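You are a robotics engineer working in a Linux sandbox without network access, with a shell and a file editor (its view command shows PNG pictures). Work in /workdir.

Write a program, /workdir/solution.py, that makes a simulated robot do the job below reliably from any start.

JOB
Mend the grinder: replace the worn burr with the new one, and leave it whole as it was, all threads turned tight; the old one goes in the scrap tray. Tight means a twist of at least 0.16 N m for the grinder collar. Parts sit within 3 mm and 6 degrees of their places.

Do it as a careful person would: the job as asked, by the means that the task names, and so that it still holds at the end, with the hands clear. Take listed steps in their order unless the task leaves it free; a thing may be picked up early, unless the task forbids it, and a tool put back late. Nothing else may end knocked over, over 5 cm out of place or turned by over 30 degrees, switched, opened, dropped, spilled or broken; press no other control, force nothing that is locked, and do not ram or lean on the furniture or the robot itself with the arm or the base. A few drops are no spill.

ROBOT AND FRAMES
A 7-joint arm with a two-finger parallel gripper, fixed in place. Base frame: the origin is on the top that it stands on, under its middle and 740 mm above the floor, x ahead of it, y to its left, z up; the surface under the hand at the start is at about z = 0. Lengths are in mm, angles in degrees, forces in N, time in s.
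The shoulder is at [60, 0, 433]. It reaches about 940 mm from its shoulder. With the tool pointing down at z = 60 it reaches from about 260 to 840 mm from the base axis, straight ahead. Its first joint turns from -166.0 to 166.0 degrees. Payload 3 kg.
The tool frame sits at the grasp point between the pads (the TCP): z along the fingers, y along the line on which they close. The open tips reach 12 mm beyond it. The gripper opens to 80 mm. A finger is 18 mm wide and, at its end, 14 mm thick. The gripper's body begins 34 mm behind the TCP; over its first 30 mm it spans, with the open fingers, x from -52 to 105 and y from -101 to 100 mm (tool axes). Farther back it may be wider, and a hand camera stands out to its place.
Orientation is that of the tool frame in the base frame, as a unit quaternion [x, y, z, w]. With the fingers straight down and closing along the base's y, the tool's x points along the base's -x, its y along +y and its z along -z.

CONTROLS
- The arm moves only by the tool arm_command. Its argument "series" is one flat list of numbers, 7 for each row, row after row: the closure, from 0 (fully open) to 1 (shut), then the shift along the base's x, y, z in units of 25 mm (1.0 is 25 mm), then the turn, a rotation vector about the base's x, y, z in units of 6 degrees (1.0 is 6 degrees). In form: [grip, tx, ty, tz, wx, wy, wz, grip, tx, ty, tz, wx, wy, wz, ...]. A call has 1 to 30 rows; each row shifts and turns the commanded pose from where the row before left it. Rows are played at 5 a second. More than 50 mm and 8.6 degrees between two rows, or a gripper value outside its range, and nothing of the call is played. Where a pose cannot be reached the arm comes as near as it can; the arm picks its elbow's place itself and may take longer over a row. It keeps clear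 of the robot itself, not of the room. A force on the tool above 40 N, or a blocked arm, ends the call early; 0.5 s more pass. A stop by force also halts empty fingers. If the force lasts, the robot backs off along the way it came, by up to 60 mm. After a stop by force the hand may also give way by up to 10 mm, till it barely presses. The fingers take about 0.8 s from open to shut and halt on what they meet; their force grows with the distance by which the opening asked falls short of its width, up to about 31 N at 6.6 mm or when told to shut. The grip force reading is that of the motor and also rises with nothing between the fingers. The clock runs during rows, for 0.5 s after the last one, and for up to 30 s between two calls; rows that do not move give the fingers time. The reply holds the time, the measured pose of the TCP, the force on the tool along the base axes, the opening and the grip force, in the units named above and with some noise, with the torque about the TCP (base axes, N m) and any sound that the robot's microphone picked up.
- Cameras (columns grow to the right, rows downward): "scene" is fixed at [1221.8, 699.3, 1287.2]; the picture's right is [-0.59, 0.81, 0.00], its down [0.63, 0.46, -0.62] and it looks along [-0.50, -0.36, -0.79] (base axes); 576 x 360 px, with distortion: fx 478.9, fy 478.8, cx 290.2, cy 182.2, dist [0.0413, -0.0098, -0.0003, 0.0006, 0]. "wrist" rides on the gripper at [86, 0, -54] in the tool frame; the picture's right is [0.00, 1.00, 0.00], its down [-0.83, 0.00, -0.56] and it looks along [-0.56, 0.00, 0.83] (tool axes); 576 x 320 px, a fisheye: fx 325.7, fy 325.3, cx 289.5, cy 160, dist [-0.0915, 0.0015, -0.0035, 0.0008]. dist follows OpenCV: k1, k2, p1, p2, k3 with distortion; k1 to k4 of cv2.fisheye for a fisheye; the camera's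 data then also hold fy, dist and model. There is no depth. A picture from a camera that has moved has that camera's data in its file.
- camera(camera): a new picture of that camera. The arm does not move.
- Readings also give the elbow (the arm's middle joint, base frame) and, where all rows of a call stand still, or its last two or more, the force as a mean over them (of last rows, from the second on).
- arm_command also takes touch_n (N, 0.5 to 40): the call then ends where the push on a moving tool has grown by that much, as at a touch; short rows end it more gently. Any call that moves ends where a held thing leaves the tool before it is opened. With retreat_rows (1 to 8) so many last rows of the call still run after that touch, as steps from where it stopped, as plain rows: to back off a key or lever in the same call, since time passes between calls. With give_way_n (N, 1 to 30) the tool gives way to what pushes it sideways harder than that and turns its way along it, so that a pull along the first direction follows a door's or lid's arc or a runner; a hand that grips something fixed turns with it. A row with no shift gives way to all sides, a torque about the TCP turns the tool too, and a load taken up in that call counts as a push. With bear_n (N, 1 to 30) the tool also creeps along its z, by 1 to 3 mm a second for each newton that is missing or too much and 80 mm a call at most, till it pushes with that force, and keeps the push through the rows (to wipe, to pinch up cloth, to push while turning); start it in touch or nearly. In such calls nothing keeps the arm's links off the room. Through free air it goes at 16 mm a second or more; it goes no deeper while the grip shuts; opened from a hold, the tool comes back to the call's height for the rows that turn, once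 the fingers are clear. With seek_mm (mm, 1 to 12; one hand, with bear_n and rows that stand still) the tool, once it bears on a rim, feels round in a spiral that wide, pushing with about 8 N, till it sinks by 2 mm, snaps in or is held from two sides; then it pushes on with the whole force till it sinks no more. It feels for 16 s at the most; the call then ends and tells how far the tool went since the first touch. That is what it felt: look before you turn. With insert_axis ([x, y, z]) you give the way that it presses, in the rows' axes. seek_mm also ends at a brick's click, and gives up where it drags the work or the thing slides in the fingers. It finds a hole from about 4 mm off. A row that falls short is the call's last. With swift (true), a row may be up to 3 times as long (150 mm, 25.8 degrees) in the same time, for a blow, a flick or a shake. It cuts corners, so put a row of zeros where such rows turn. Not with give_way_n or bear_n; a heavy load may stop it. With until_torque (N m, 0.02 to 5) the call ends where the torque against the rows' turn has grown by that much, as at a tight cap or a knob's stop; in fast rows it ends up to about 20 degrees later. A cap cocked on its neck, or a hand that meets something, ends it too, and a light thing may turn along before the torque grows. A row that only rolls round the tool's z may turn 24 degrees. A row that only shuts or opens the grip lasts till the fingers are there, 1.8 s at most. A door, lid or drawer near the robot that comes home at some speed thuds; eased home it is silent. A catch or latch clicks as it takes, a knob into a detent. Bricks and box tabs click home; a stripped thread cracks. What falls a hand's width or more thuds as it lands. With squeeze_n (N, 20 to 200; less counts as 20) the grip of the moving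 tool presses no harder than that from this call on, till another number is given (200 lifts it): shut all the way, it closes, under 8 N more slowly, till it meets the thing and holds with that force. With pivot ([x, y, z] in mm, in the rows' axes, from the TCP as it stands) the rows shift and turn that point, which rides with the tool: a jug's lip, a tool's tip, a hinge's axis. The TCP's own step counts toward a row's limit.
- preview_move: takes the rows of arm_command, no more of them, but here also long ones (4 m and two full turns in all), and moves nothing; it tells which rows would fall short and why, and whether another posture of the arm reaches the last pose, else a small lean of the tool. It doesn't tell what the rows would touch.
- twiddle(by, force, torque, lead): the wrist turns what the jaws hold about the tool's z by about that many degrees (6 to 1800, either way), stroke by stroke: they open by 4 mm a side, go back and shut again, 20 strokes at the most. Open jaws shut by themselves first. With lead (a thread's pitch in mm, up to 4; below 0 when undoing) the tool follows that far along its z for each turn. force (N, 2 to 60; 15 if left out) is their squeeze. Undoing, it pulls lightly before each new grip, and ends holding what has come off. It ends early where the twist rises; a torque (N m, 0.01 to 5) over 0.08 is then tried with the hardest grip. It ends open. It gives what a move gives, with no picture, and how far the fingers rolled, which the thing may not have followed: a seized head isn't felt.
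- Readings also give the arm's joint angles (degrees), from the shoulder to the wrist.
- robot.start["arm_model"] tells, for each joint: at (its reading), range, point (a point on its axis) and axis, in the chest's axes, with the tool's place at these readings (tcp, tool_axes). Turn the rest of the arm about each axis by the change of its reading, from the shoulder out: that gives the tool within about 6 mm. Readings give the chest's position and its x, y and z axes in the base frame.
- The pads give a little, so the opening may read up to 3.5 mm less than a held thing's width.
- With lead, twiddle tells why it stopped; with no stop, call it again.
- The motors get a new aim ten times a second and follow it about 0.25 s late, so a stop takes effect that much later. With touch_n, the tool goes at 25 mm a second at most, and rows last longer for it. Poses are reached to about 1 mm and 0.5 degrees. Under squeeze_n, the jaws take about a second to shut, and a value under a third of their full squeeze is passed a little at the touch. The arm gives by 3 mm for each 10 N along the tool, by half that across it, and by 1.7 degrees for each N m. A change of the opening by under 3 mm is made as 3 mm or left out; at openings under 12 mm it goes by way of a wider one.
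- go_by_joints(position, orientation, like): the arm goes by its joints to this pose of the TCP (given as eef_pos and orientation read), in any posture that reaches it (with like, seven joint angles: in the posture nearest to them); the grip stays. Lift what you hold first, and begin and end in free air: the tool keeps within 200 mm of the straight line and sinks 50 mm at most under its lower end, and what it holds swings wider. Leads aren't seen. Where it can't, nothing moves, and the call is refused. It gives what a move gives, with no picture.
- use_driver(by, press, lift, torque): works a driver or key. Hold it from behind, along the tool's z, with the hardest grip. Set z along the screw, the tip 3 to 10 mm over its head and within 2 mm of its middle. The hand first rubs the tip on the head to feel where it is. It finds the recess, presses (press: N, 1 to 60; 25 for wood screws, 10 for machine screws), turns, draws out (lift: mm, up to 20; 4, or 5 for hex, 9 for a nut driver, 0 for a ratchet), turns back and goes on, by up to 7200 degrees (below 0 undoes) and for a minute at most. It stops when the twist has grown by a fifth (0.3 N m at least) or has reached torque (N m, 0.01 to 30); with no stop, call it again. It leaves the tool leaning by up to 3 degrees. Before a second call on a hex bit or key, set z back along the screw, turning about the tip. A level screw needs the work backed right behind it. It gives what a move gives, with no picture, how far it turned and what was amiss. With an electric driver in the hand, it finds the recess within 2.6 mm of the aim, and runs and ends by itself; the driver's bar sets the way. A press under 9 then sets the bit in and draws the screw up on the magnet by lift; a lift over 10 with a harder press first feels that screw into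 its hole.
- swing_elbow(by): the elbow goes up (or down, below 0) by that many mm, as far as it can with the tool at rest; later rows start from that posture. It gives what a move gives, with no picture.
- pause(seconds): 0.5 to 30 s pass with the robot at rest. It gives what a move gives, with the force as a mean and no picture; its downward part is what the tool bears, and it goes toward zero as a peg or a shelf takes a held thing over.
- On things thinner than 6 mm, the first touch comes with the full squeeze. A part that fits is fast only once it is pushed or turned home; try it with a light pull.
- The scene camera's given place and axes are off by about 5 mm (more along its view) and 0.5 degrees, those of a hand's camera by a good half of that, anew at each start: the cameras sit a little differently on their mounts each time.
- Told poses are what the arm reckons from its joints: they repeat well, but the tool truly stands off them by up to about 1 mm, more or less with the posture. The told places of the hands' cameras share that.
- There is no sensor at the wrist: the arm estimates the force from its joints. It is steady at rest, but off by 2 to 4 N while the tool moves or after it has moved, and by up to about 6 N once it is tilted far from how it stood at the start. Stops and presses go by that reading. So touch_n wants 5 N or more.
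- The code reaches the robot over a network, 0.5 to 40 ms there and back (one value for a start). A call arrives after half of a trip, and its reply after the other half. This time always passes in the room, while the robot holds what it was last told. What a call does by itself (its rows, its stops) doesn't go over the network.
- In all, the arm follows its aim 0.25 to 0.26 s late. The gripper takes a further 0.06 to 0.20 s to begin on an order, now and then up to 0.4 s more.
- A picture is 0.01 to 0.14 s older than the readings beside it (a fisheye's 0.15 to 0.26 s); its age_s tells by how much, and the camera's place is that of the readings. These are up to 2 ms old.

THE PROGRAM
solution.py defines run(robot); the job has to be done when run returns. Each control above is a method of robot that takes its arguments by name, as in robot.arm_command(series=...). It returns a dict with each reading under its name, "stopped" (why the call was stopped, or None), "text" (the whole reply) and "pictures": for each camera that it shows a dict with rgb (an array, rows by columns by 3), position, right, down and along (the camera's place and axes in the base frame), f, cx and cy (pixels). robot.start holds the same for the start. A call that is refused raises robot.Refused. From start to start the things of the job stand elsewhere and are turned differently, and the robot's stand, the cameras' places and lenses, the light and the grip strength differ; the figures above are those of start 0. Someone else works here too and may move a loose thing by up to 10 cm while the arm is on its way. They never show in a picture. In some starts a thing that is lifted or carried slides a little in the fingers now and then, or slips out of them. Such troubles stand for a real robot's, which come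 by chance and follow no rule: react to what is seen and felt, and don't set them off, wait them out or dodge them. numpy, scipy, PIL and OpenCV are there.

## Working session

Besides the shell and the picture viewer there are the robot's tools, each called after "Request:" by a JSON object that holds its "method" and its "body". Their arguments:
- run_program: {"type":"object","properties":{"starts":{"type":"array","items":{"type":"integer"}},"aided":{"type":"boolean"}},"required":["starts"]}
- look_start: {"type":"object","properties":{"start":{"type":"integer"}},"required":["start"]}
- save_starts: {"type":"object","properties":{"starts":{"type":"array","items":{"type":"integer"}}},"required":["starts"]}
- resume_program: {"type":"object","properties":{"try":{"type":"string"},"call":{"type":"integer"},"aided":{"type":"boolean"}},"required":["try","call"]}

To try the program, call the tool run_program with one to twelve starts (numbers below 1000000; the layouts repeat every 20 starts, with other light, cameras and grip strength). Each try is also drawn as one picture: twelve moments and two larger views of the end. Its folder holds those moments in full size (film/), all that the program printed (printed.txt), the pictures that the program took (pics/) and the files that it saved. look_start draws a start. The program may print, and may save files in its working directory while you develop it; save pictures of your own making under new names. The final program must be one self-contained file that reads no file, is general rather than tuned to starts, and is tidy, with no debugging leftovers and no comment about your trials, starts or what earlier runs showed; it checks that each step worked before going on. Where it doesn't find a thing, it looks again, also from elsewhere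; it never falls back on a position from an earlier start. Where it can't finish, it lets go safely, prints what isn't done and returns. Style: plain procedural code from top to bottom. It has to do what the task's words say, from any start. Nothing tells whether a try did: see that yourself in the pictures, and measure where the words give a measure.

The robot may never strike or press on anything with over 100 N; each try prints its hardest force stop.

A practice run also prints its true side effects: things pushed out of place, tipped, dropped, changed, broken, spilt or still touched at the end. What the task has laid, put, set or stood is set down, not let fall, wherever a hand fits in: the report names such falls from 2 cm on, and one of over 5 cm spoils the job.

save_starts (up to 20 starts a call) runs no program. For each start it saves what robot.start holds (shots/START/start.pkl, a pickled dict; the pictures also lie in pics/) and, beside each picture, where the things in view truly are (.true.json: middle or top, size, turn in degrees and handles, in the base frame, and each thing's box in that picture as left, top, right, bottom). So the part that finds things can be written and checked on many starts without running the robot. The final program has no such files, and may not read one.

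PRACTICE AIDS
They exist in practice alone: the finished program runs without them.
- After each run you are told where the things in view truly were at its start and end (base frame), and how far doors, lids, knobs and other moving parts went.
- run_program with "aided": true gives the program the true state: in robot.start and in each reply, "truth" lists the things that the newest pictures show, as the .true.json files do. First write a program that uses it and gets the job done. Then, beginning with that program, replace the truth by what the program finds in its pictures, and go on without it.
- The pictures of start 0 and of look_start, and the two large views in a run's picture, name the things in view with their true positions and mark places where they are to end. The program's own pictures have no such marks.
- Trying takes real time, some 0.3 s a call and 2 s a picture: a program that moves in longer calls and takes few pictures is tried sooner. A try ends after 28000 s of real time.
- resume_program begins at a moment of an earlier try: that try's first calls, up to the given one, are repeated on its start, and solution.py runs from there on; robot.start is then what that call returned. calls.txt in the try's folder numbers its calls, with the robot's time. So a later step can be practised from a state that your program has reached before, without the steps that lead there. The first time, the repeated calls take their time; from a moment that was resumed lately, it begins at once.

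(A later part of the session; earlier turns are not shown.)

```bash
cd /workdir && ls -la . dev && cat dev/main.py
```

```text
.:
total 60
drwxr-xr-x  7 agent agent  4096 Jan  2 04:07 .
drwxr-xr-x 22 root  root   4096 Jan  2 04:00 ..
drwxr-xr-x  2 agent agent  4096 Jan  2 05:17 dev
drwxr-xr-x  2 agent agent  4096 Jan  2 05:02 pics
drwxr-xr-x 37 agent agent  4096 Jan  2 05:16 runs
drwxr-xr-x 22 agent agent  4096 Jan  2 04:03 shots
-rw-r--r--  1 agent agent 30199 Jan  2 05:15 solution.py
drwxr-xr-x  3 agent agent  4096 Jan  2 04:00 start0

dev:
total 1440
drwxr-xr-x 2 agent agent    4096 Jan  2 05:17 .
drwxr-xr-x 7 agent agent    4096 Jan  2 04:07 ..
-rw-r--r-- 1 agent agent     734 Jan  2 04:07 e1.py
-rw-r--r-- 1 agent agent     337 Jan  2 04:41 e10.py
-rw-r--r-- 1 agent agent    1812 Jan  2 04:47 e11.py
-rw-r--r-- 1 agent agent    4167 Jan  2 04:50 e12.py
-rw-r--r-- 1 agent agent     953 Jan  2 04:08 e2.py
-rw-r--r-- 1 agent agent    1256 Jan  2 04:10 e3.py
-rw-r--r-- 1 agent agent     980 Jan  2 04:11 e4.py
-rw-r--r-- 1 agent agent     873 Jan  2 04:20 e5.py
-rw-r--r-- 1 agent agent    1908 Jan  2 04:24 e6.py
-rw-r--r-- 1 agent agent    1734 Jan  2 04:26 e7.py
-rw-r--r-- 1 agent agent     808 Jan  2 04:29 e8.py
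-rw-r--r-- 1 agent agent    2117 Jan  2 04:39 e9.py
-rw-r--r-- 1 agent agent 1296177 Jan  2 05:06 fits.pkl
-rw-r--r-- 1 agent agent    1943 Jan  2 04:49 geo.py
-rw-r--r-- 1 agent agent    3351 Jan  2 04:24 lib.py
-rw-r--r-- 1 agent agent   29789 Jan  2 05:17 main.py
-rw-r--r-- 1 agent agent    1080 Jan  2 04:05 mont.py
-rw-r--r-- 1 agent agent    1097 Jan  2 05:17 off.py
-rw-r--r-- 1 agent agent     773 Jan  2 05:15 shim_survey.py
-rw-r--r-- 1 agent agent     755 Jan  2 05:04 t1.py
-rw-r--r-- 1 agent agent    3043 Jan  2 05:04 t2.py
-rw-r--r-- 1 agent agent    1076 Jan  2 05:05 t3.py
-rw-r--r-- 1 agent agent    1892 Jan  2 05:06 t4.py
-rw-r--r-- 1 agent agent    1577 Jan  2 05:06 t5.py
-rw-r--r-- 1 agent agent     632 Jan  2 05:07 t6.py
-rw-r--r-- 1 agent agent     909 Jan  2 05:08 t7.py
-rw-r--r-- 1 agent agent    1164 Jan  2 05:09 t8.py
-rw-r--r-- 1 agent agent     589 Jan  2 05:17 t9.py
-rw-r--r-- 1 agent agent     680 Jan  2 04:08 tile.py
-rw-r--r-- 1 agent agent    1076 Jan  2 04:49 v1.py
-rw-r--r-- 1 agent agent   13021 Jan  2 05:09 vis.py
"""Replaces the worn burr of a coffee grinder.

The grinder is taken apart from the top, the worn burr is laid in the scrap tray, and the stack is
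built up again on the new burr. Every part is found by fitting its outline to the hand camera's picture.
A pose of the tool is [x, y, z, yaw, pitch, roll], with zero angles for fingers straight down.
"""
import cv2
import numpy as np
from scipy import ndimage
from scipy.optimize import least_squares
from scipy.spatial.transform import Rotation

UP = np.array([0.0, 0.0, 1.0])
FLAT = np.array([1.0, 1.0, 0.0])
DOWN = Rotation.from_quat([0, 1, 0, 0])
SHOULDER = np.array([60.0, 0.0, 433.0])
CAMERA_AT = np.array([86.0, 0.0, -54.0])
SURVEY_HEIGHT = 480
THREAD_PITCH = 2.0
THREAD_TURNS = 3.0
TIGHT_TORQUE = 0.4

# profile: (radius, height) corners of the turned part; edges: the corners that show as lines;
# face: a circle on its top, whose warmth and brightness lie in the given ranges relative to the bench;
# home: height of its foot in the grinder; over: the part that centres it there;
# hold, side: where the TCP grips it; width: the opening then; open: the opening to go round it.
DARK = dict(warmth=(-9, -1.0), brightness=(-9, -0.2))
STEEL = dict(warmth=(-9, -0.9), brightness=(-1.2, 9))
BURR = dict(profile=[(15, 0.6), (21, 0.6), (21, 22.8), (19.8, 24), (16.5, 24), (14.9, 22.3)], edges=[1, 2, 5],
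            face=(18, 24), home=105, over='seat', hold=28.5, side=0, width=41, open=62)
PARTS = {
    'lid': dict(DARK, profile=[(0, 0), (42, 0), (42, 7), (46.8, 7), (47, 9.6), (45.5, 11), (11, 11.4), (11, 27.5), (9.5, 29), (0, 29)],
                edges=[3, 4, 6, 7], face=(30, 11), home=224, over='hopper', hold=25, side=0, width=21, open=50),
    'hopper': dict(DARK, profile=[(12, 0), (16, 0), (16, 14), (25, 14), (25, 32), (46.2, 64), (46.2, 87), (43.8, 87), (43.8, 64), (22.5, 32), (12, 24)],
                   edges=[3, 5, 6, 7, 8, 9], face=(17, 28), home=143, over='collar', hold=81, side=44.8, width=2.5, open=24),
    'collar': dict(DARK, profile=[(25, 0), (28.9, 0.2), (29, 46.1), (28, 47), (18, 47), (16.5, 45.7), (16.5, 33), (25, 33)],
                   edges=[1, 2, 5], face=(23, 47), home=109, over='seat', hold=39, side=0, width=57, open=80),
    'ring': dict(profile=[(11, 0), (14.5, 0), (14.5, 5.6), (22.6, 5.6), (22.6, 15.2), (21.7, 16), (13, 16), (11, 14)],
                 edges=[3, 4, 7], face=(17, 16), warmth=(-9, -0.8), brightness=(0.2, 9),
                 home=124, over='new burr', hold=15, side=0, width=44.5, open=66),
    'worn burr': dict(BURR, warmth=(-0.9, 9), brightness=(-9, -0.8)),
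    'new burr': dict(BURR, **STEEL),
    'seat': dict(STEEL, profile=[(22.1, 0), (24.3, 0), (24.3, 13.8), (22.1, 13.4)], edges=[2, 3], face=(23.2, 14), home=105),
}

state = {}


class Setback(Exception):
    """A step went wrong in a way that another attempt may mend."""


class Stuck(Exception):
    """The job cannot be finished."""


# ---------------------------------------------------------------- geometry

def unit(v):
    return v / np.maximum(np.linalg.norm(v, axis=-1, keepdims=True), 1e-9)


def apart(a, b):
    return np.linalg.norm(a[..., :2] - b[..., :2], axis=-1)


def azimuth(point):
    return np.degrees(np.arctan2(point[..., 1], point[..., 0] - SHOULDER[0]))


def lean(axis):
    return np.degrees(np.arccos(np.clip(axis[2], -1, 1)))


def circle(radius, z, count=16):
    a = np.arange(count) * 2 * np.pi / count
    return np.stack([radius * np.cos(a), radius * np.sin(a), z + 0 * a], 1)


def plane_grid(centre, half, z, step):
    span = np.arange(-half, half + step / 2, step)
    x, y = np.meshgrid(centre[0] + span, centre[1] + span)
    return np.stack([x, y, z + 0 * x], -1)


def turn_between(a, b):
    across = np.cross(a, b)
    return Rotation.from_rotvec(unit(across) * np.arctan2(np.linalg.norm(across), a @ b))


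def orientation(pose):
    return Rotation.from_euler('ZYX', np.array(pose)[..., 3:], degrees=True) * DOWN


def make_pose(point, rotation, near_yaw):
    angles = (rotation * DOWN.inv()).as_euler('ZYX', degrees=True)
    angles[0] += 360 * np.round((near_yaw - angles[0]) / 360)
    return np.array([*point, *angles])


def shifted(pose, by):
    return pose + np.array([*by, 0, 0, 0])


def size(name):
    """Radius and height of a part."""
    return np.max(PARTS[name]['profile'], 0)


# ---------------------------------------------------------------- pictures

def camera_frame(pic, mount=None):
    """Place and axes of a camera; for the hand's camera with the measured error of its mount."""
    if pic['model'] != 'fisheye':
        return pic['position'], pic['axes']
    mount = state['mount'] if mount is None else mount
    turn = Rotation.from_rotvec(mount[3:], degrees=True).as_matrix()
    return pic['position'] + mount[:3] @ pic['axes'], turn @ pic['axes']


def project(pic, points, mount=None):
    eye, axes = camera_frame(pic, mount)
    x, y, z = np.moveaxis((points - eye) @ axes.T, -1, 0)
    k = pic['dist']
    if pic['model'] == 'fisheye':
        rho = np.maximum(np.hypot(x, y), 1e-9)
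        angle = np.arctan2(rho, z)
        q = np.minimum(angle, 1.3) ** 2
        scale = angle * (1 + q * (k[0] + q * (k[1] + q * (k[2] + q * k[3])))) / rho
    else:
        z = np.maximum(z, 1e-3)
        q = np.minimum((x * x + y * y) / z ** 2, 1)
        scale = (1 + q * (k[0] + q * (k[1] + q * k[4]))) / z
    return np.stack([pic['f'] * x * scale + pic['cx'], pic['fy'] * y * scale + pic['cy']], -1)


def sample(image, uv, outside=np.nan):
    flat = uv.reshape(-1, 2)
    rows = np.resize(flat, (len(flat) // 1000 + 1, 1000, 2)).astype(np.float32)
    found = cv2.remap(image, rows, None, cv2.INTER_LINEAR, borderValue=[outside] * 4)
    return found.reshape(-1, *image.shape[2:])[:len(flat)].reshape(*uv.shape[:-1], *image.shape[2:])


def share(pic, mask, points):
    """The share of each set of points that falls on the mask."""
    return sample(np.float32(mask), project(pic, points), 0).mean(-1)


def prepare(picture, reading):
    """A picture with its linear light, its colours relative to the bench's wood, and the hand's state."""
    pic = dict(picture, position=np.array(picture['position'], float), tcp=np.array(reading['eef_pos'], float),
               tool=Rotation.from_quat(reading['orientation']).as_matrix(), opening=reading['opening'])
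    u, _, vt = np.linalg.svd(np.array([pic['right'], pic['down'], pic['along']], float))
    pic['axes'] = u @ vt
    pic['light'] = cv2.GaussianBlur((pic['rgb'].astype(np.float32) / 255) ** 2.2, (0, 0), 0.6)
    red, green, blue = np.moveaxis(np.log(cv2.GaussianBlur(pic['light'], (0, 0), 0.8) + 0.002), -1, 0)
    colours = np.stack([red - green, green - blue, green], -1)
    woody = ((colours > [0.35, 0.5, -4]) & (colours < [1.2, 1.8, 0])).all(-1)
    pic['tint'] = colours - np.float32(np.median(colours[woody], 0) if woody.any() else [0.7, 1.05, -2.3])
    return pic


def is_wood(pic):
    red, yellow, bright = np.moveaxis(pic['tint'], -1, 0)
    return (np.abs(red) < 0.3) & (np.abs(yellow) < 0.55) & (bright > -1.8) & (red + yellow > -0.6)


def is_red(pic):
    return (pic['tint'][..., 0] > 0.6) & (pic['tint'][..., 1] < -0.3)


def is_yellow(pic):
    red, yellow, bright = np.moveaxis(pic['tint'], -1, 0)
    return (yellow > 0.7) & (red < 0.3) & (bright > -1.5)


def is_dark(pic):
    red, yellow, bright = np.moveaxis(pic['tint'], -1, 0)
    return (red + yellow < -1.1) & (bright < -0.7)


def behind_fingers(pic, points):
    local = (points - pic['tcp']) @ pic['tool']
    hidden = np.zeros(points.shape[:-1], bool)
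    for x in (-11, 0, 11):
        part = (CAMERA_AT[0] - x) / np.maximum(CAMERA_AT[0] - local[..., 0], 1e-3)
        y = np.abs(local[..., 1]) * part - pic['opening'] / 2
        z = CAMERA_AT[2] + (local[..., 2] - CAMERA_AT[2]) * part
        hidden |= (part < 1) & (z < 15) & (y > -3) & (y < 20 + 1.5 * np.maximum(5 - z, 0))
    return hidden


# ---------------------------------------------------------------- finding the parts in a picture

def part_frame(pic, foot, axis):
    """Axes of a part, z along its axis and x towards the camera, and the camera's place in them."""
    eye = camera_frame(pic)[0] - foot
    x = unit(eye - (eye @ axis) * axis)
    axes = np.array([x, np.cross(axis, x), axis])
    return axes, axes @ eye


def outline(name, eye):
    """The lines that a part shows to an eye in its own frame: points, tangents and corner numbers (-1 on a flank)."""
    profile = np.array(PARTS[name]['profile'], float)
    points, tangents, corners = [], [], []
    for i in PARTS[name]['edges']:
        ring = circle(*profile[i], int(2.5 * profile[i, 0]))
        points.append(ring)
        tangents.append(unit(np.cross(UP, ring)))
        corners += [i] * len(ring)
    for start, end in zip(profile, profile[1:]):
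        dr, dz = end - start
        cosine = (start[0] + dr / max(dz, 1e-6) * (eye[2] - start[1])) / eye[0]
        if dz > 6 and abs(cosine) < 1:
            r, z = np.linspace(start, end, int(dz / 2.5) + 2)[1:-1].T
            for sine in np.sqrt(1 - cosine ** 2) * np.array([-1, 1]):
                points.append(np.stack([r * cosine, r * sine, z], 1))
                tangents.append(np.tile(unit(np.array([dr * cosine, dr * sine, dz])), (len(r), 1)))
                corners += [-1] * len(r)
    points, tangents = np.vstack(points), np.vstack(tangents)
    solid = cv2.fillPoly(np.zeros((400, 200), np.uint8), [np.int32(np.round(profile * 4 + [0, 8]))], 1)
    solid = cv2.erode(solid, np.ones((3, 3)))
    rays = points[:, None] + unit(eye - points)[:, None] * np.arange(1.0, 100)[:, None]
    r = np.minimum(np.hypot(rays[..., 0], rays[..., 1]) * 4 + 0.5, 199).astype(int)
    z = np.clip(rays[..., 2] * 4 + 8.5, 0, 399).astype(int)
    seen = ~solid[z, r].any(1)
    return points[seen], tangents[seen], np.array(corners)[seen]


def find_edges(pic, points, tangents, reach):
    """The picture's nearest clear edge across each point: its pixel, normal and weight, and whether it is in view."""
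    uv = project(pic, points)
    along = unit(project(pic, points + 0.5 * tangents) - uv)
    normal = along[:, ::-1] * [1, -1]
    steps = np.arange(-reach - 1, reach + 1.01, 0.5)
    strip = uv[:, None, None] + steps[:, None, None] * normal[:, None, None] + np.arange(-2, 3)[:, None] * along[:, None, None]
    light = sample(pic['light'], strip).mean(2)
    in_view = np.isfinite(light).all((1, 2)) & ~behind_fingers(pic, points)
    light = np.nan_to_num(light)
    slope = np.sqrt(((light[:, 2:] - light[:, :-2]) ** 2).mean(2))
    left, mid, right = slope[:, :-2], slope[:, 1:-1], slope[:, 2:]
    peaks = np.where((mid >= left) & (mid > right), mid / (light[:, 2:-2].mean(2) + 0.01), 0)
    best = np.argmax(np.sqrt(peaks) * np.exp(-0.7 * (steps[2:-2] / reach) ** 2), 1)
    left, mid, right, strength = (values[np.arange(len(uv)), best] for values in (left, mid, right, peaks))
    shift = steps[2:-2][best] + 0.25 * np.clip((right - left) / np.maximum(2 * mid - left - right, 1e-6), -1, 1)
    return uv + shift[:, None] * normal, normal, np.minimum(strength / 0.12, 1) * in_view, in_view


def fit_part(pic, name, foot, axis=UP, slack=(5, 0, 0), reaches=(3, 2, 2)):
    """Pulls a part's outline onto the picture's edges; slack is how freely it may shift, rise and lean."""
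    across = unit(np.cross(axis, [0.3, 0.4, 0.01]))
    leans = np.radians([across, np.cross(axis, across)])
    spread = np.array([slack[0], slack[0], slack[1], slack[2], slack[2]], float)
    middle = size(name)[1] / 2

    def moved(x):
        turned = Rotation.from_rotvec((x * spread)[3:] @ leans).apply(axis)
        return foot + (x * spread)[:3] + middle * (axis - turned), turned

    def misses(x):
        place, turned = moved(x)
        return ((project(pic, local @ part_frame(pic, place, turned)[0] + place) - uv) * normal).sum(1)

    x = np.zeros(5)
    for reach in reaches:
        axes, eye = part_frame(pic, *moved(x))
        local, tangents, _ = outline(name, eye)
        uv, normal, weight, in_view = find_edges(pic, local @ axes + moved(x)[0], tangents @ axes, reach)
        miss = misses(x)
        slopes = np.array([(misses(x + 1e-3 * e) - miss) / 1e-3 if s else 0 * miss for e, s in zip(np.eye(5), spread)])
        for _ in range(3):
            trust = slopes * weight / (1 + (3 * miss / reach) ** 2) / 4
            step = np.linalg.solve(trust @ slopes.T + np.eye(5), trust @ miss + x)
            x, miss = x - step, miss - step @ slopes
    match = (weight * np.exp(-0.5 * miss ** 2)).sum() / max(in_view.sum(), 0.4 * len(in_view))
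    return dict(foot=moved(x)[0], axis=moved(x)[1], match=match)


def best_fit(fits):
    return max(fits, key=lambda fit: fit['match'])


def has_colour(pic, name, fit):
    part = PARTS[name]
    face = circle(*part['face'], 32) @ part_frame(pic, fit['foot'], fit['axis'])[0] + fit['foot']
< truncated lines 334-368 >
...f find_leaning(pic, name, foot, axis):
    """The part near the given pose, free to have risen and leant, or None."""
    fit = fit_part(pic, name, foot, axis, (4, 4, 5), (8, 5, 3, 2, 2))
    if fit['match'] < 0.7:
        shifts = [np.zeros(3), 5 * UP, -5 * UP, *circle(5, 0, 4)]
        axes = [axis, *unit(axis + circle(0.2, 0, 4))]
        top = foot + size(name)[1] * axis
        fit = best_fit([fit] + [fit_part(pic, name, top + shift - size(name)[1] * other, other, (6, 6, 10), (12, 8, 5, 3, 2, 2))
                                for shift in shifts for other in axes])
    return fit if fit['match'] > 0.5 else None


def calibrate(pics, foot):
    """Finds the error of the hand camera's mount from views of the lid, and returns the lid's place."""
    def misses(x):
        found = [((project(pic, rim + [*x[6:], foot[2]], x[:6]) - uv) * normal).sum(1) * weight for pic, rim, uv, normal, weight in views]
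        return np.concatenate([*found, x[:3] / 2, x[3:6] / 0.2])

    for _ in range(2):
        views = []
        for pic in pics:
            fit = best_fit([fit_part(pic, 'lid', foot + shift, UP, (6, 4, 0), (12, 8, 5, 3, 2)) for shift in (0, *circle(4, 0, 3))])
            if fit['match'] > 0.5:
                axes, eye = part_frame(pic, fit['foot'], UP)
                local, tangents, corners = outline('lid', eye)
                rim, tangents = local[corners >= 0] @ axes, tangents[corners >= 0] @ axes
                uv, normal, weight, _ = find_edges(pic, rim + fit['foot'], tangents, 2)
                miss = np.linalg.norm(project(pic, rim + fit['foot']) - uv, axis=1)
                views.append((pic, rim, uv, normal, np.sqrt(weight / (1 + 4 * miss ** 2))))
        if len(views) < len(pics) - 2:
            raise Setback('the lid was not seen in enough views')
        x = least_squares(misses, [*state['mount'], *foot[:2]]).x
        state['mount'], foot = x[:6], np.array([*x[6:], foot[2]])
    return foot


def guess_grinder(pic):
    """Places where a red box shows under a dark neck and a round dark lid, the likeliest first."""
    grid = plane_grid(SHOULDER, 800, 0, 10)
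    red = share(pic, is_red(pic), grid[..., None, :] + np.vstack([circle(45, z, 12) for z in (40, 65, 90)]))
    lid = share(pic, is_dark(pic), grid[..., None, :] + np.vstack([circle(36, 235), circle(15, 235, 6), circle(15, 140, 6)]))
    beside = share(pic, is_dark(pic), grid[..., None, :] + circle(64, 235))
    score = np.minimum(red / 0.3, 1) * lid ** 2 * (1 - 0.7 * beside)
    peaks = (score == ndimage.maximum_filter(score, 15)) & (score > 0.05)
    return list(grid[peaks][np.argsort(-score[peaks])][:3])


def find_tray(pic, near, half):
    """The middle of the yellow tray and the share of it that shows, or None."""
    grid = plane_grid(near, half, 20, 2)
    yellow = np.uint8(sample(np.float32(is_yellow(pic)), project(pic, grid), 0) > 0.5)
    labels, count = ndimage.label(ndimage.binary_opening(yellow, iterations=2))
    if not count:
        return None
    points = grid[labels == 1 + np.argmax(np.bincount(labels.ravel())[1:])]
    middle, sides, _ = cv2.minAreaRect(np.float32(points[:, :2]))
    shown = sides[0] * sides[1] / (140 * 120)
    return (np.array([*middle, 4.0]), shown) if 0.15 < shown < 1.8 else None


# ---------------------------------------------------------------- the room round the hand

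def map_bench(pics, centre):
    """Maps the bench: a cell is no higher than the lowest point over it behind which a camera sees wood."""
    grid = plane_grid(centre, 640, 0, 10)
    heights = np.full(grid.shape[:2], 300.0)
    for pic in pics:
        clear = cv2.erode(np.float32(is_wood(pic) | is_yellow(pic)), np.ones((2, 2)))
        for z in (0, 15, 30, 50, 70, 90, 110, 130, 160, 190, 220, 260):
            heights[(sample(clear, project(pic, grid + z * UP), 0) > 0.9) & (heights > z)] = z
    hull = cv2.convexHull(np.argwhere(ndimage.binary_opening(heights == 0, iterations=3))[:, ::-1].astype(np.int32))
    bench = cv2.fillConvexPoly(np.zeros(heights.shape, np.uint8), hull, 1) > 0
    heights[~ndimage.binary_erosion(bench, iterations=2)] = 0
    heights[apart(grid, state['where']['new burr']['foot']) < 40] = 0
    grinder = apart(grid, centre) < 135
    heights[grinder] = np.minimum(heights[grinder], 110)
    heights[apart(grid, centre) < 50] = 110
    heights[apart(grid, centre) < 30] = 128
    plate = (np.abs(grid[..., :2] - [-18, 40]) < [175, 178]).all(-1)
    heights[plate] = 100
    state.update(grid=grid, heights=heights, inland=10 * ndimage.distance_transform_edt(bench))


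def obstacle_heights(without):
    heights = state['heights'].copy()
    tray = apart(state['grid'], state['tray']) < 90
    heights[tray] = np.maximum(heights[tray], 28)
    for name, place in state['where'].items():
        if name not in (without, state['held'], 'seat'):
            radius, height = size(name)
            middle = place['foot'] + place['axis'] * height / 2
            upright = abs(place['axis'][2])
            under = apart(state['grid'], middle) < radius + 3 + height / 2 * np.sqrt(1 - upright ** 2)
            heights[under] = np.maximum(heights[under], middle[2] + upright * height / 2 + radius * np.sqrt(1 - upright ** 2))
    return heights


def distance_field(without=None):
    solid = obstacle_heights(without)[..., None] > 10 * np.arange(46) + 3
    return 10 * ndimage.distance_transform_edt(~solid) - 6


def hand_spheres(opening):
    """Spheres [x, y, z, radius] in the tool's frame that cover the hand, its camera and what it holds."""
    spheres = [(x, y, z, 0) for x in (-52, -10, 35) for y in np.linspace(-101, 101, 9) for z in (-34, -100)]
    spheres += [(x, y, z, 0) for x in (70, 105) for y in (-35, 0, 35) for z in (-34, -80)]
    spheres += [(0, side * (opening / 2 + out), z, 10) for side in (-1, 1) for out, z in ((7, 2), (22, -22))]
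    spheres.append((0, 0, -150, 65))
    if state['held']:
        foot, axis = state['in_hand']
        turn = turn_between(UP, axis)
        for r, z in PARTS[state['held']]['profile']:
            spheres += [(*point, 0) for point in turn.apply(circle(r, z, 8)) + foot]
    return np.array(spheres, float)


def clearance(field, poses, opening):
    """The least distance from the mapped things to the hand, wrist and forearm, for each pose."""
    spheres = hand_spheres(opening)
    axes = orientation(poses).as_matrix()
    hand = poses[:, None, :3] + spheres[:, :3] @ axes.transpose(0, 2, 1)
    along = axes[:, :, 2]
    outward = unit((poses[:, :3] - SHOULDER) * FLAT)
    wrist = poses[:, :3] - 207 * along - 88 * unit(outward - along * (outward * along).sum(1, keepdims=True))
    span = np.clip(np.linalg.norm(wrist - SHOULDER, axis=1, keepdims=True), 100, 719)
    back = unit(SHOULDER - wrist)
    cosine = np.clip((span ** 2 + 393 ** 2 - 327 ** 2) / (2 * 393 * span), -1, 1)
    forearm = back * cosine + unit(UP - back * back[:, 2:]) * np.sqrt(1 - cosine ** 2)
    points = np.concatenate([hand, wrist[:, None] + forearm[:, None] * np.array([0, 80, 160])[:, None]], 1)
    cells = (points - state['grid'][0, 0])[..., [1, 0, 2]] / 10
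    distances = ndimage.map_coordinates(field, np.moveaxis(cells, -1, 0), order=1, mode='nearest')
    return (distances - np.r_[spheres[:, 3], 100, 90, 90]).min(1)


# ---------------------------------------------------------------- moving

def measured_pose():
    reply = state['reply']
    point = np.array(reply['eef_pos'], float)
    return make_pose(point, Rotation.from_quat(reply['orientation']), azimuth(point) - reply['joint angles'][6])


def note(reply):
    """Keeps the readings, and raises a setback if the held part has left the fingers."""
    state['reply'] = reply
    name = state['held']
    if name and reply['opening'] < max(PARTS[name]['width'] - 8, 0.5):
        state['aim'] = measured_pose()
        lose_part()
        raise Setback(f'the {name} slipped out of the fingers')
    return reply


def lose_part():
    foot, axis = held_place()
    state['where'][state['held']] = dict(foot=foot, axis=axis, fell=True)
    state['held'] = None


def held_place():
    pose = measured_pose()
    foot, axis = state['in_hand']
    return pose[:3] + orientation(pose).apply(foot), orientation(pose).apply(axis)


def rows_through(poses):
    turns = (orientation(poses[1:]) * orientation(poses[:-1]).inv()).as_rotvec(degrees=True)
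    return np.column_stack([np.full(len(turns), state['closure']), np.diff(poses[:, :3], axis=0) / 25, turns / 6])


def subdivide(waypoints, step, turn):
    poses = [state['aim']]
    for pose in waypoints:
        change = pose - poses[-1]
        count = int(np.ceil(max(np.linalg.norm(change[:3]) / step, np.abs(change[3:]).sum() / turn, 1)))
        poses += list(np.linspace(poses[-1], pose, count + 1)[1:])
    return poses


def move(robot, *waypoints, step=30, turn=8, rest=0, **limits):
    """Moves the tool straight through the waypoints; tells whether it got there without a stop."""
    rows = rows_through(np.array(subdivide(waypoints, step, turn) + [waypoints[-1]] * rest))
    for first in range(0, len(rows), 30):
        reply = note(robot.arm_command(series=rows[first:first + 30].ravel().tolist(), **limits))
        if reply['stopped'] or 'out of reach' in reply['text']:
            state['aim'] = measured_pose()
            return False
    state['aim'] = waypoints[-1]
    return True


def set_opening(robot, opening):
    state['closure'] = 1 - opening / 80
    return note(robot.arm_command(series=[state['closure'], 0, 0, 0, 0, 0, 0]))['opening']


def route(goal):
    """Waypoints round the robot's base to the goal, raised wherever something is in the way."""
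    ends = np.array([state['aim'], goal])
    count = int(max(apart(*ends) / 25, abs(ends[0, 3] - ends[1, 3]) / 8)) + 2
    poses = np.linspace(*ends, count)
    bearing, radius = np.radians(np.linspace(*azimuth(ends), count)), np.linspace(*apart(ends, SHOULDER), count)
    poses[:, :2] = SHOULDER[:2] + np.stack([radius * np.cos(bearing), radius * np.sin(bearing)], 1)
    if 'grid' in state:
        field, opening = distance_field(), state['reply']['opening']
        margin = np.minimum(25, clearance(field, ends, opening).min() + 0.3 * np.minimum(apart(poses, ends[0]), apart(poses, ends[1])) - 1)
        for _ in range(40):
            poses[(clearance(field, poses, opening) < margin) & (poses[:, 2] < 420), 2] += 10
        poses[:, 2] = np.minimum(np.maximum.accumulate(poses[:, 2]), np.maximum.accumulate(poses[::-1, 2])[::-1])
    return [*poses, goal]


def travel(robot, goal):
    for _ in range(3):
        if move(robot, *route(goal), rest=2) or np.abs(measured_pose() - goal).max() < 3:
            return
        if state['reply']['stopped']:
            move(robot, shifted(state['aim'], 50 * UP))
    raise Setback('the hand did not get through')


def reachable(robot, pose):
    """Whether the arm gets to the pose, from above and with a little to spare."""
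    if 320 < apart(pose, SHOULDER) < 700 and np.abs(pose[4:]).max() < 5:
        return True
    outward = 10 * unit((pose[:3] - SHOULDER) * FLAT)
    above = shifted(pose, orientation(pose).apply([0, 0, -80]))
    poses = subdivide([above, pose, shifted(pose, outward), shifted(pose, -outward)], 1000, 90)
    return 'fall short' not in robot.preview_move(series=rows_through(np.array(poses)).ravel().tolist())['text']


def choose_pose(robot, poses, costs, name):
    """Of the poses for taking or leaving a part, the reachable one with most room and least cost."""
    room = clearance(distance_field(name), poses, PARTS[name]['open'])
    lowest = (poses[:, None, 2] + orientation(poses).as_matrix()[:, 2] @ hand_spheres(0)[:66, :3].T).min(1)
    scores = np.minimum(room, 20) + 0.2 * np.minimum(room, 50) - costs
    for i in np.argsort(-scores):
        if lowest[i] > 5 and reachable(robot, poses[i]):
            return poses[i]
    raise Setback(f'the place of the {name} is out of reach')


def take_picture(robot, camera='wrist'):
    return prepare(robot.camera(camera=camera)['pictures'][camera], state['reply'])


def look_from(robot, pose):
    state['closure'] = 0
    travel(robot, pose)
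    return take_picture(robot)


def overview_pose(point, height, turn):
    """A pose with the fingers down over the point, or as near to it as the arm comfortably gets."""
    outward = (point - SHOULDER) * FLAT
    place = SHOULDER * FLAT + unit(outward) * np.clip(np.linalg.norm(outward), 340, 660) + height * UP
    return np.array([*place, azimuth(place) + turn, 0, 0])


# ---------------------------------------------------------------- getting to know the bench

def find_grinder(robot):
    """Looks for the lid from above, first where the scene camera suggests and then all round."""
    sweep = [SHOULDER + 450 * np.array([np.cos(a), np.sin(a), 0]) for a in np.radians([0, 50, 100, -50, -100])]
    for guess in guess_grinder(take_picture(robot, 'scene')) + sweep:
        pic = look_from(robot, overview_pose(guess, SURVEY_HEIGHT, 0))
        lid = find_upright(pic, 'lid', guess * FLAT + PARTS['lid']['home'] * UP, 300)
        if lid and share(pic, is_red(pic), lid['foot'] * FLAT + circle(50, 95, 40)) > 0.02:
            return lid['foot']
    raise Stuck('the grinder was not found')


def survey(robot):
    """Finds the grinder, the tray and the new burr, maps the bench and calibrates the hand's camera."""
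    move(robot, shifted(state['aim'], max(SURVEY_HEIGHT - state['aim'][2], 0) * UP))
    lid = find_grinder(robot)
    wide = [look_from(robot, overview_pose(lid, SURVEY_HEIGHT, turn)) for turn in (-80, 5, 90, 175)]
    lid = calibrate(wide, lid)
    near = [look_from(robot, np.array([*lid[:2], height, azimuth(lid) + turn, 0, 0]))
            for height, turn in ((320, 135), (320, -45), (320, 45), (268, 45))]
    lid = calibrate(wide + near, lid)
    if fit_part(near[-1], 'lid', lid)['match'] < 0.5:
        raise Stuck('the views of the grinder do not agree')
    state['centre'] = lid * FLAT
    state['yaw'] = azimuth(lid) + 45
    state['where'] = {name: dict(foot=lid * FLAT + part['home'] * UP, axis=UP) for name, part in PARTS.items() if name != 'new burr'}
    pics = wide + [take_picture(robot, 'scene')]
    burrs, trays = [], []
    for extra in (None, *circle(200, 0, 4)):
        if extra is not None:
            travel(robot, overview_pose(state['aim'][:3], SURVEY_HEIGHT, 45))
            wide = [look_from(robot, overview_pose(lid + extra, SURVEY_HEIGHT, turn)) for turn in (-45, 135)]
        burrs += filter(None, [find_upright(pic, 'new burr', state['centre'], 460) for pic in wide])
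        trays += filter(None, [find_tray(pic, state['centre'], 600) for pic in wide])
        if burrs and trays:
            state['where']['new burr'] = best_fit(burrs)
            state['tray'] = min(trays, key=lambda tray: abs(tray[1] - 1.1))[0]
            return map_bench(pics, state['centre'])
    raise Stuck('the scrap tray was not found' if burrs else 'the new burr was not found')
```

```bash
cd /workdir && cat dev/shim_survey.py; cat dev/off.py; cat dev/e12.py; cat dev/lib.py; cat dev/tile.py
```

```text
import pickle
_take = take_picture
PICS = []
def take_picture(robot, camera='wrist'):
    pic = _take(robot, camera)
    PICS.append(({k: v for k, v in pic.items() if k not in ('light', 'tint')}, {k: v for k, v in state['reply'].items() if k != 'pictures'}))
    return pic
def run(robot):
    state.update(mount=np.zeros(6), reply=robot.start, held=None, closure=0)
    state['aim'] = measured_pose()
    try:
        survey(robot)
        print('mount', state['mount'].round(2), 'centre', state['centre'].round(2), 'tray', state['tray'].round(), 'burr', state['where']['new burr'])
        print(state['reply']['joint angles'], state['reply']['time'])
    finally:
        pickle.dump((PICS, {k: v for k, v in state.items() if k != 'reply'}), open('survey.pkl', 'wb'))
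import pickle,sys,glob,time
from main import *
import main
def loadpics(f):
    P,S=pickle.load(open(f,'rb')); return [prepare(p,r) for p,r in P],S
def draw(pic,name,foot,axis=UP,px=400):
    axes,eye=part_frame(pic,foot,axis); P,T,tag=outline(name,eye); W=P@axes+foot; uv=project(pic,W); hid=behind_fingers(pic,W)
    c=(uv.min(0)+uv.max(0))/2; h=(uv.max(0)-uv.min(0)).max()/2+15; scale=px/2/h
    M=np.array([[-scale,0,px/2+c[0]*scale],[0,-scale,px/2+c[1]*scale]])
    im=cv2.warpAffine((255*(pic['rgb'][:,:,::-1]/255.)**0.7).astype(np.uint8),M,(px,px),flags=cv2.INTER_CUBIC)
    for p,hh in zip(uv@M[:,:2].T+M[:,2],hid): cv2.circle(im,(int(p[0]*8),int(p[1]*8)),8,(0,0,255) if hh else (0,255,0),-1,cv2.LINE_AA,3)
    return im
def sheet(ims,cols,f='/workdir/pics/m1.png'):
    ims=list(ims)
    while len(ims)%cols: ims.append(ims[0]*0)
    cv2.imwrite(f,np.vstack([np.hstack(ims[i:i+cols]) for i in range(0,len(ims),cols)]))
TG={0:(470,160),1:(276,403),2:(403,-276),3:(219,445),5:(276,403),7:(311,368),9:(445,-219),10:(430,90),11:(420,210),13:(311,368),14:(420,210),15:(403,-276),17:(219,445)}
def fetch(robot, name, B, zg, top, yaw, opening, cruise, side=0):
    off = tool_rot(yaw).apply([0, side, 0])
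    move(robot, [*pos()[:2], max(cruise, pos()[2])]); move(robot, B + cruise*Z, yaw, opening=80)
    move(robot, B + (top+75)*Z, hold=2); snap(robot, name + '_look')
    move(robot, B + off + (top+25)*Z, opening=opening); move(robot, B + off + zg*Z, step=5, touch_n=7)
    grip(robot, 0); brief(name)
def carry(robot, name, P, zg, yaw, cruise, side=0, over=20, tests=()):
    off = tool_rot(yaw).apply([0, side, 0])
    move(robot, pos() + 20*Z, step=4, touch_n=15)
    move(robot, [*pos()[:2], cruise], step=20); move(robot, P + off + cruise*Z, yaw, step=25)
    move(robot, P + off + (zg+over)*Z, step=20, hold=2); snap(robot, name + '_held')
    for dx, dy in list(tests) + [(0,0)]:
        C = P + off + [dx, dy, 0]
        move(robot, C + (zg+over)*Z, step=10)
        r = move(robot, C + (zg-6)*Z, step=2, touch_n=6)
        print(name, (dx,dy), 'ends', (pos() - P - off - zg*Z).round(1).tolist(), r['contact_force'])
        if (dx, dy) != (0,0): move(robot, pos()*[1,1,0] + (zg+over)*Z, step=5)
def leave(robot, name, P, top, opening):
    grip(robot, opening); move(robot, pos()*[1,1,0] + (top+25)*Z, step=10)
    move(robot, P + (top+75)*Z, opening=80, hold=2); snap(robot, name + '_left', show=[name.split('_')[0]])
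def run(robot):
    begin(robot, 0)
    T = {t['name']: np.array(t['centre']) for t in robot.start['truth'] if 'centre' in t}
    G = T['hopper lid'] * [1,1,0]; B = T['new burr'] * [1,1,0]
    az = azimuth(G)
    move(robot, [*pos()[:2], 480]); move(robot, G + 480*Z, az)
    for k, y in enumerate([-90, 0, 90, 180]):
        move(robot, G + 480*Z, az + y, hold=2); snap(robot, f's{k}')
    for k, (y, h) in enumerate([(180, 330), (90, 295), (-90, 295), (0, 330)]):
        move(robot, G + h*Z, az + y, hold=2); snap(robot, f'c{k}')
    L, H, C, R, Tr = (np.array([*p, 0.]) for p in [(740,180),(450,440),(640,340),(500,270),(710,30)])
    fetch(robot, 'lid_g', G, 249, 253, 10, 50, 300); carry(robot, 'lid_t', L, 25, 10, 290); leave(robot, 'lid_t', L, 29, 50)
    fetch(robot, 'hopper_g', G, 224, 231, 10, 24, 300, 44.3); carry(robot, 'hopper_t', H, 81, 40, 270, 44.3); leave(robot, 'hopper_t', H, 88, 20)
    fetch(robot, 'collar_g', G, 148, 156, 10, 80, 220)
    for i in range(2):
        note(robot.twiddle(by=-600, force=30, lead=-2)); brief('tw')
        if S['r']['opening'] < 60: break
    sync(); move(robot, G + 154*Z, 10, opening=80); grip(robot, 0)
    carry(robot, 'collar_t', C, 39, 30, 200); leave(robot, 'collar_t', C, 47, 80)
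    fetch(robot, 'ring_g', G, 139, 140, 10, 70, 200); carry(robot, 'ring_t', R, 15, 20, 180); leave(robot, 'ring_t', R, 16, 70)
    fetch(robot, 'worn_g', G, 133.5, 129, 10, 70, 200); carry(robot, 'worn_t', Tr, 32.5, 0, 180); leave(robot, 'worn_t', Tr, 28, 60)
    move(robot, [*pos()[:2], 200]); move(robot, G + 194*Z, 10, hold=2); snap(robot, 'seat_g_look')
    fetch(robot, 'new_t', B, 28.5, 24, 10, 70, 190); carry(robot, 'new_g', G, 133.5, 10, 180, over=25)
    if pos()[2] > 135.5: return
    leave(robot, 'new_g', G, 129, 70)
    fetch(robot, 'ring_t', R, 15, 16, 20, 70, 190); carry(robot, 'ring_g', G, 139, 10, 180, over=15)
    if pos()[2] > 141: return
    leave(robot, 'ring_g', G, 140, 70)
    fetch(robot, 'collar_t', C, 39, 47, 30, 80, 200); carry(robot, 'collar_g', G, 154, 10, 210, over=35); leave(robot, 'collar_g', G, 162, 80)
    move(robot, G + 190*Z); move(robot, G + 152*Z, step=5, touch_n=7)
    for i in range(3):
        note(robot.twiddle(by=1400, force=30, lead=2, torque=0.4)); brief('tw')
        if 'twist' in S['r']['text']: break
    sync(); move(robot, G + 231*Z, opening=80); move(robot, yaw=10, hold=2); snap(robot, 'collar_g_tight', show=['collar','body'])
    offs = [(1,0),(2,0),(3,0),(0,-1),(0,-2),(0,-3),(0,2)] if B[0] < 300 else []
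    fetch(robot, 'hopper_t', H, 81, 88, 40, 24, 230, 44.3); carry(robot, 'hopper_g', G, 224, 10, 270, 44.3, over=22, tests=offs); leave(robot, 'hopper_g', G, 231, 20)
    fetch(robot, 'lid_t', L, 25, 29, 10, 50, 300); carry(robot, 'lid_g', G, 249, 10, 290, over=15, tests=offs); leave(robot, 'lid_g', G, 253, 50)
import numpy as np, cv2, pickle, time
from scipy.spatial.transform import Rotation as Rot
Z = np.array([0, 0, 1.])
DOWN = Rot.from_quat([0, 1, 0, 0])
S = {}
def note(r):
    S['r'] = r
    return r
def pos(): return np.array(S['r']['eef_pos'], float)
def rot(): return Rot.from_quat(S['r']['orientation'])
def azimuth(p): return np.degrees(np.arctan2(p[1], p[0] - 60))
def tool_rot(yaw, tilt=(0, 0)):
    return Rot.from_rotvec([tilt[0], tilt[1], 0], degrees=True) * Rot.from_euler('z', yaw, degrees=True) * DOWN
def sync():
    z = rot().apply(Z); ax = np.cross(-Z, z); n = np.linalg.norm(ax)
    tilt = ax[:2] / max(n, 1e-9) * np.degrees(np.arctan2(n, -z[2]))
    yaw = np.degrees((Rot.from_rotvec([*tilt, 0], degrees=True).inv() * rot() * DOWN.inv()).as_rotvec()[2])
    guess = azimuth(pos()) - S['r']['joint angles'][6]
    yaw += 360 * np.round((guess - yaw) / 360)
    S['aim'] = np.array([*pos(), yaw, *tilt])
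def begin(robot, g=0):
    note(robot.start); S['g'] = g; sync()
def brief(tag=''):
    r = S['r']
    R = rot().as_matrix()
    print(tag, 't', r['time'], 'p', r['eef_pos'], 'yaw %.1f' % np.degrees(np.arctan2(-R[1,0], -R[0,0])), 'tilt %.2f' % np.degrees(np.arccos(min(1,-R[2,2]))), 'F', r['contact_force'], 'T', r['ft_torque'], 'op', r['opening'], 'ff', r['finger_force'])
    extra=[l[:110] for l in r['text'].split('\n') if l.split(':')[0] not in ('time','eef_pos','orientation','contact_force','ft_torque','opening','finger_force','joint angles','elbow','chest position','chest axes',"joints allow a turn about the tool's z of",'mean force')]
    if extra: print('     ', extra)
def move(robot, p=None, yaw=None, tilt=None, opening=None, step=40, rstep=8, hold=0, **kw):
    if opening is not None: S['g'] = 1 - opening / 80
    a = S['aim'].copy(); b = a.copy()
    if p is not None: b[:3] = p
    if yaw is not None: b[3] = yaw; b[4:] = 0
    if tilt is not None: b[4:] = tilt
    n = max(1, int(np.ceil(max(np.linalg.norm((b - a)[:3]) / step, np.linalg.norm((b - a)[3:]) / rstep))))
    path = [a + (b - a) * i / n for i in range(n + 1)] + [b] * hold
    rows = [[S['g'], *((v - u)[:3] / 25), *((tool_rot(v[3], v[4:]) * tool_rot(u[3], u[4:]).inv()).as_rotvec(degrees=True) / 6)] for u, v in zip(path, path[1:])]
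    S['aim'] = b
    for i in range(0, len(rows), 30):
        r = note(robot.arm_command(series=[float(x) for row in rows[i:i+30] for x in row], **kw))
        if r['stopped'] or 'out of reach' in r['text'] or 'bear_n' in kw or 'give_way_n' in kw:
            sync(); break
    return r
def grip(robot, opening, n=1, **kw):
    S['g'] = 1 - opening / 80
    return note(robot.arm_command(series=[S['g'],0,0,0,0,0,0]*n, **kw))
def snap(robot, name, cam='wrist', show=()):
    r = robot.camera(camera=cam)
    pic = r['pictures'][cam]
    pickle.dump((pic, {k:v for k,v in r.items() if k!='pictures'}), open(name + '.pkl', 'wb'))
    cv2.imwrite(name + '.png', pic['rgb'][:, :, ::-1])
    for t in r.get('truth', []):
        if 'centre' in t and any(s in t['name'] for s in show): print('      *', name, t['name'], t['centre'], t['yaw'], t['tilt'], t['foot_top_z'])
    return pic
def look(robot, name, target, dist, yaw=0, show=()):
    R = tool_rot(yaw)
    p = np.array(target) - R.apply([-0.561, 0, 0.828]) * dist - R.apply([86, 0, -54])
    move(robot, p, yaw, hold=1)
    return snap(robot, name, show=show)
import sys, cv2, numpy as np
# tile.py out cols scale [rot] files...
out, cols, scale, rot = sys.argv[1], int(sys.argv[2]), float(sys.argv[3]), int(sys.argv[4])
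ims=[]
for f in sys.argv[5:]:
    im=cv2.imread(f)
    if rot: im=im[::-1,::-1]
    im=cv2.resize(im,None,fx=scale,fy=scale,interpolation=cv2.INTER_CUBIC)
    cv2.putText(im,f.split('/')[-1][:-4],(5,20),0,0.6,(255,0,255),2)
    ims.append(im)
h=max(i.shape[0] for i in ims); w=max(i.shape[1] for i in ims)
ims=[np.pad(i,((0,h-i.shape[0]),(0,w-i.shape[1]),(0,0))) for i in ims]
while len(ims)%cols: ims.append(np.zeros_like(ims[0]))
cv2.imwrite(out,np.vstack([np.hstack(ims[i:i+cols]) for i in range(0,len(ims),cols)]))
```

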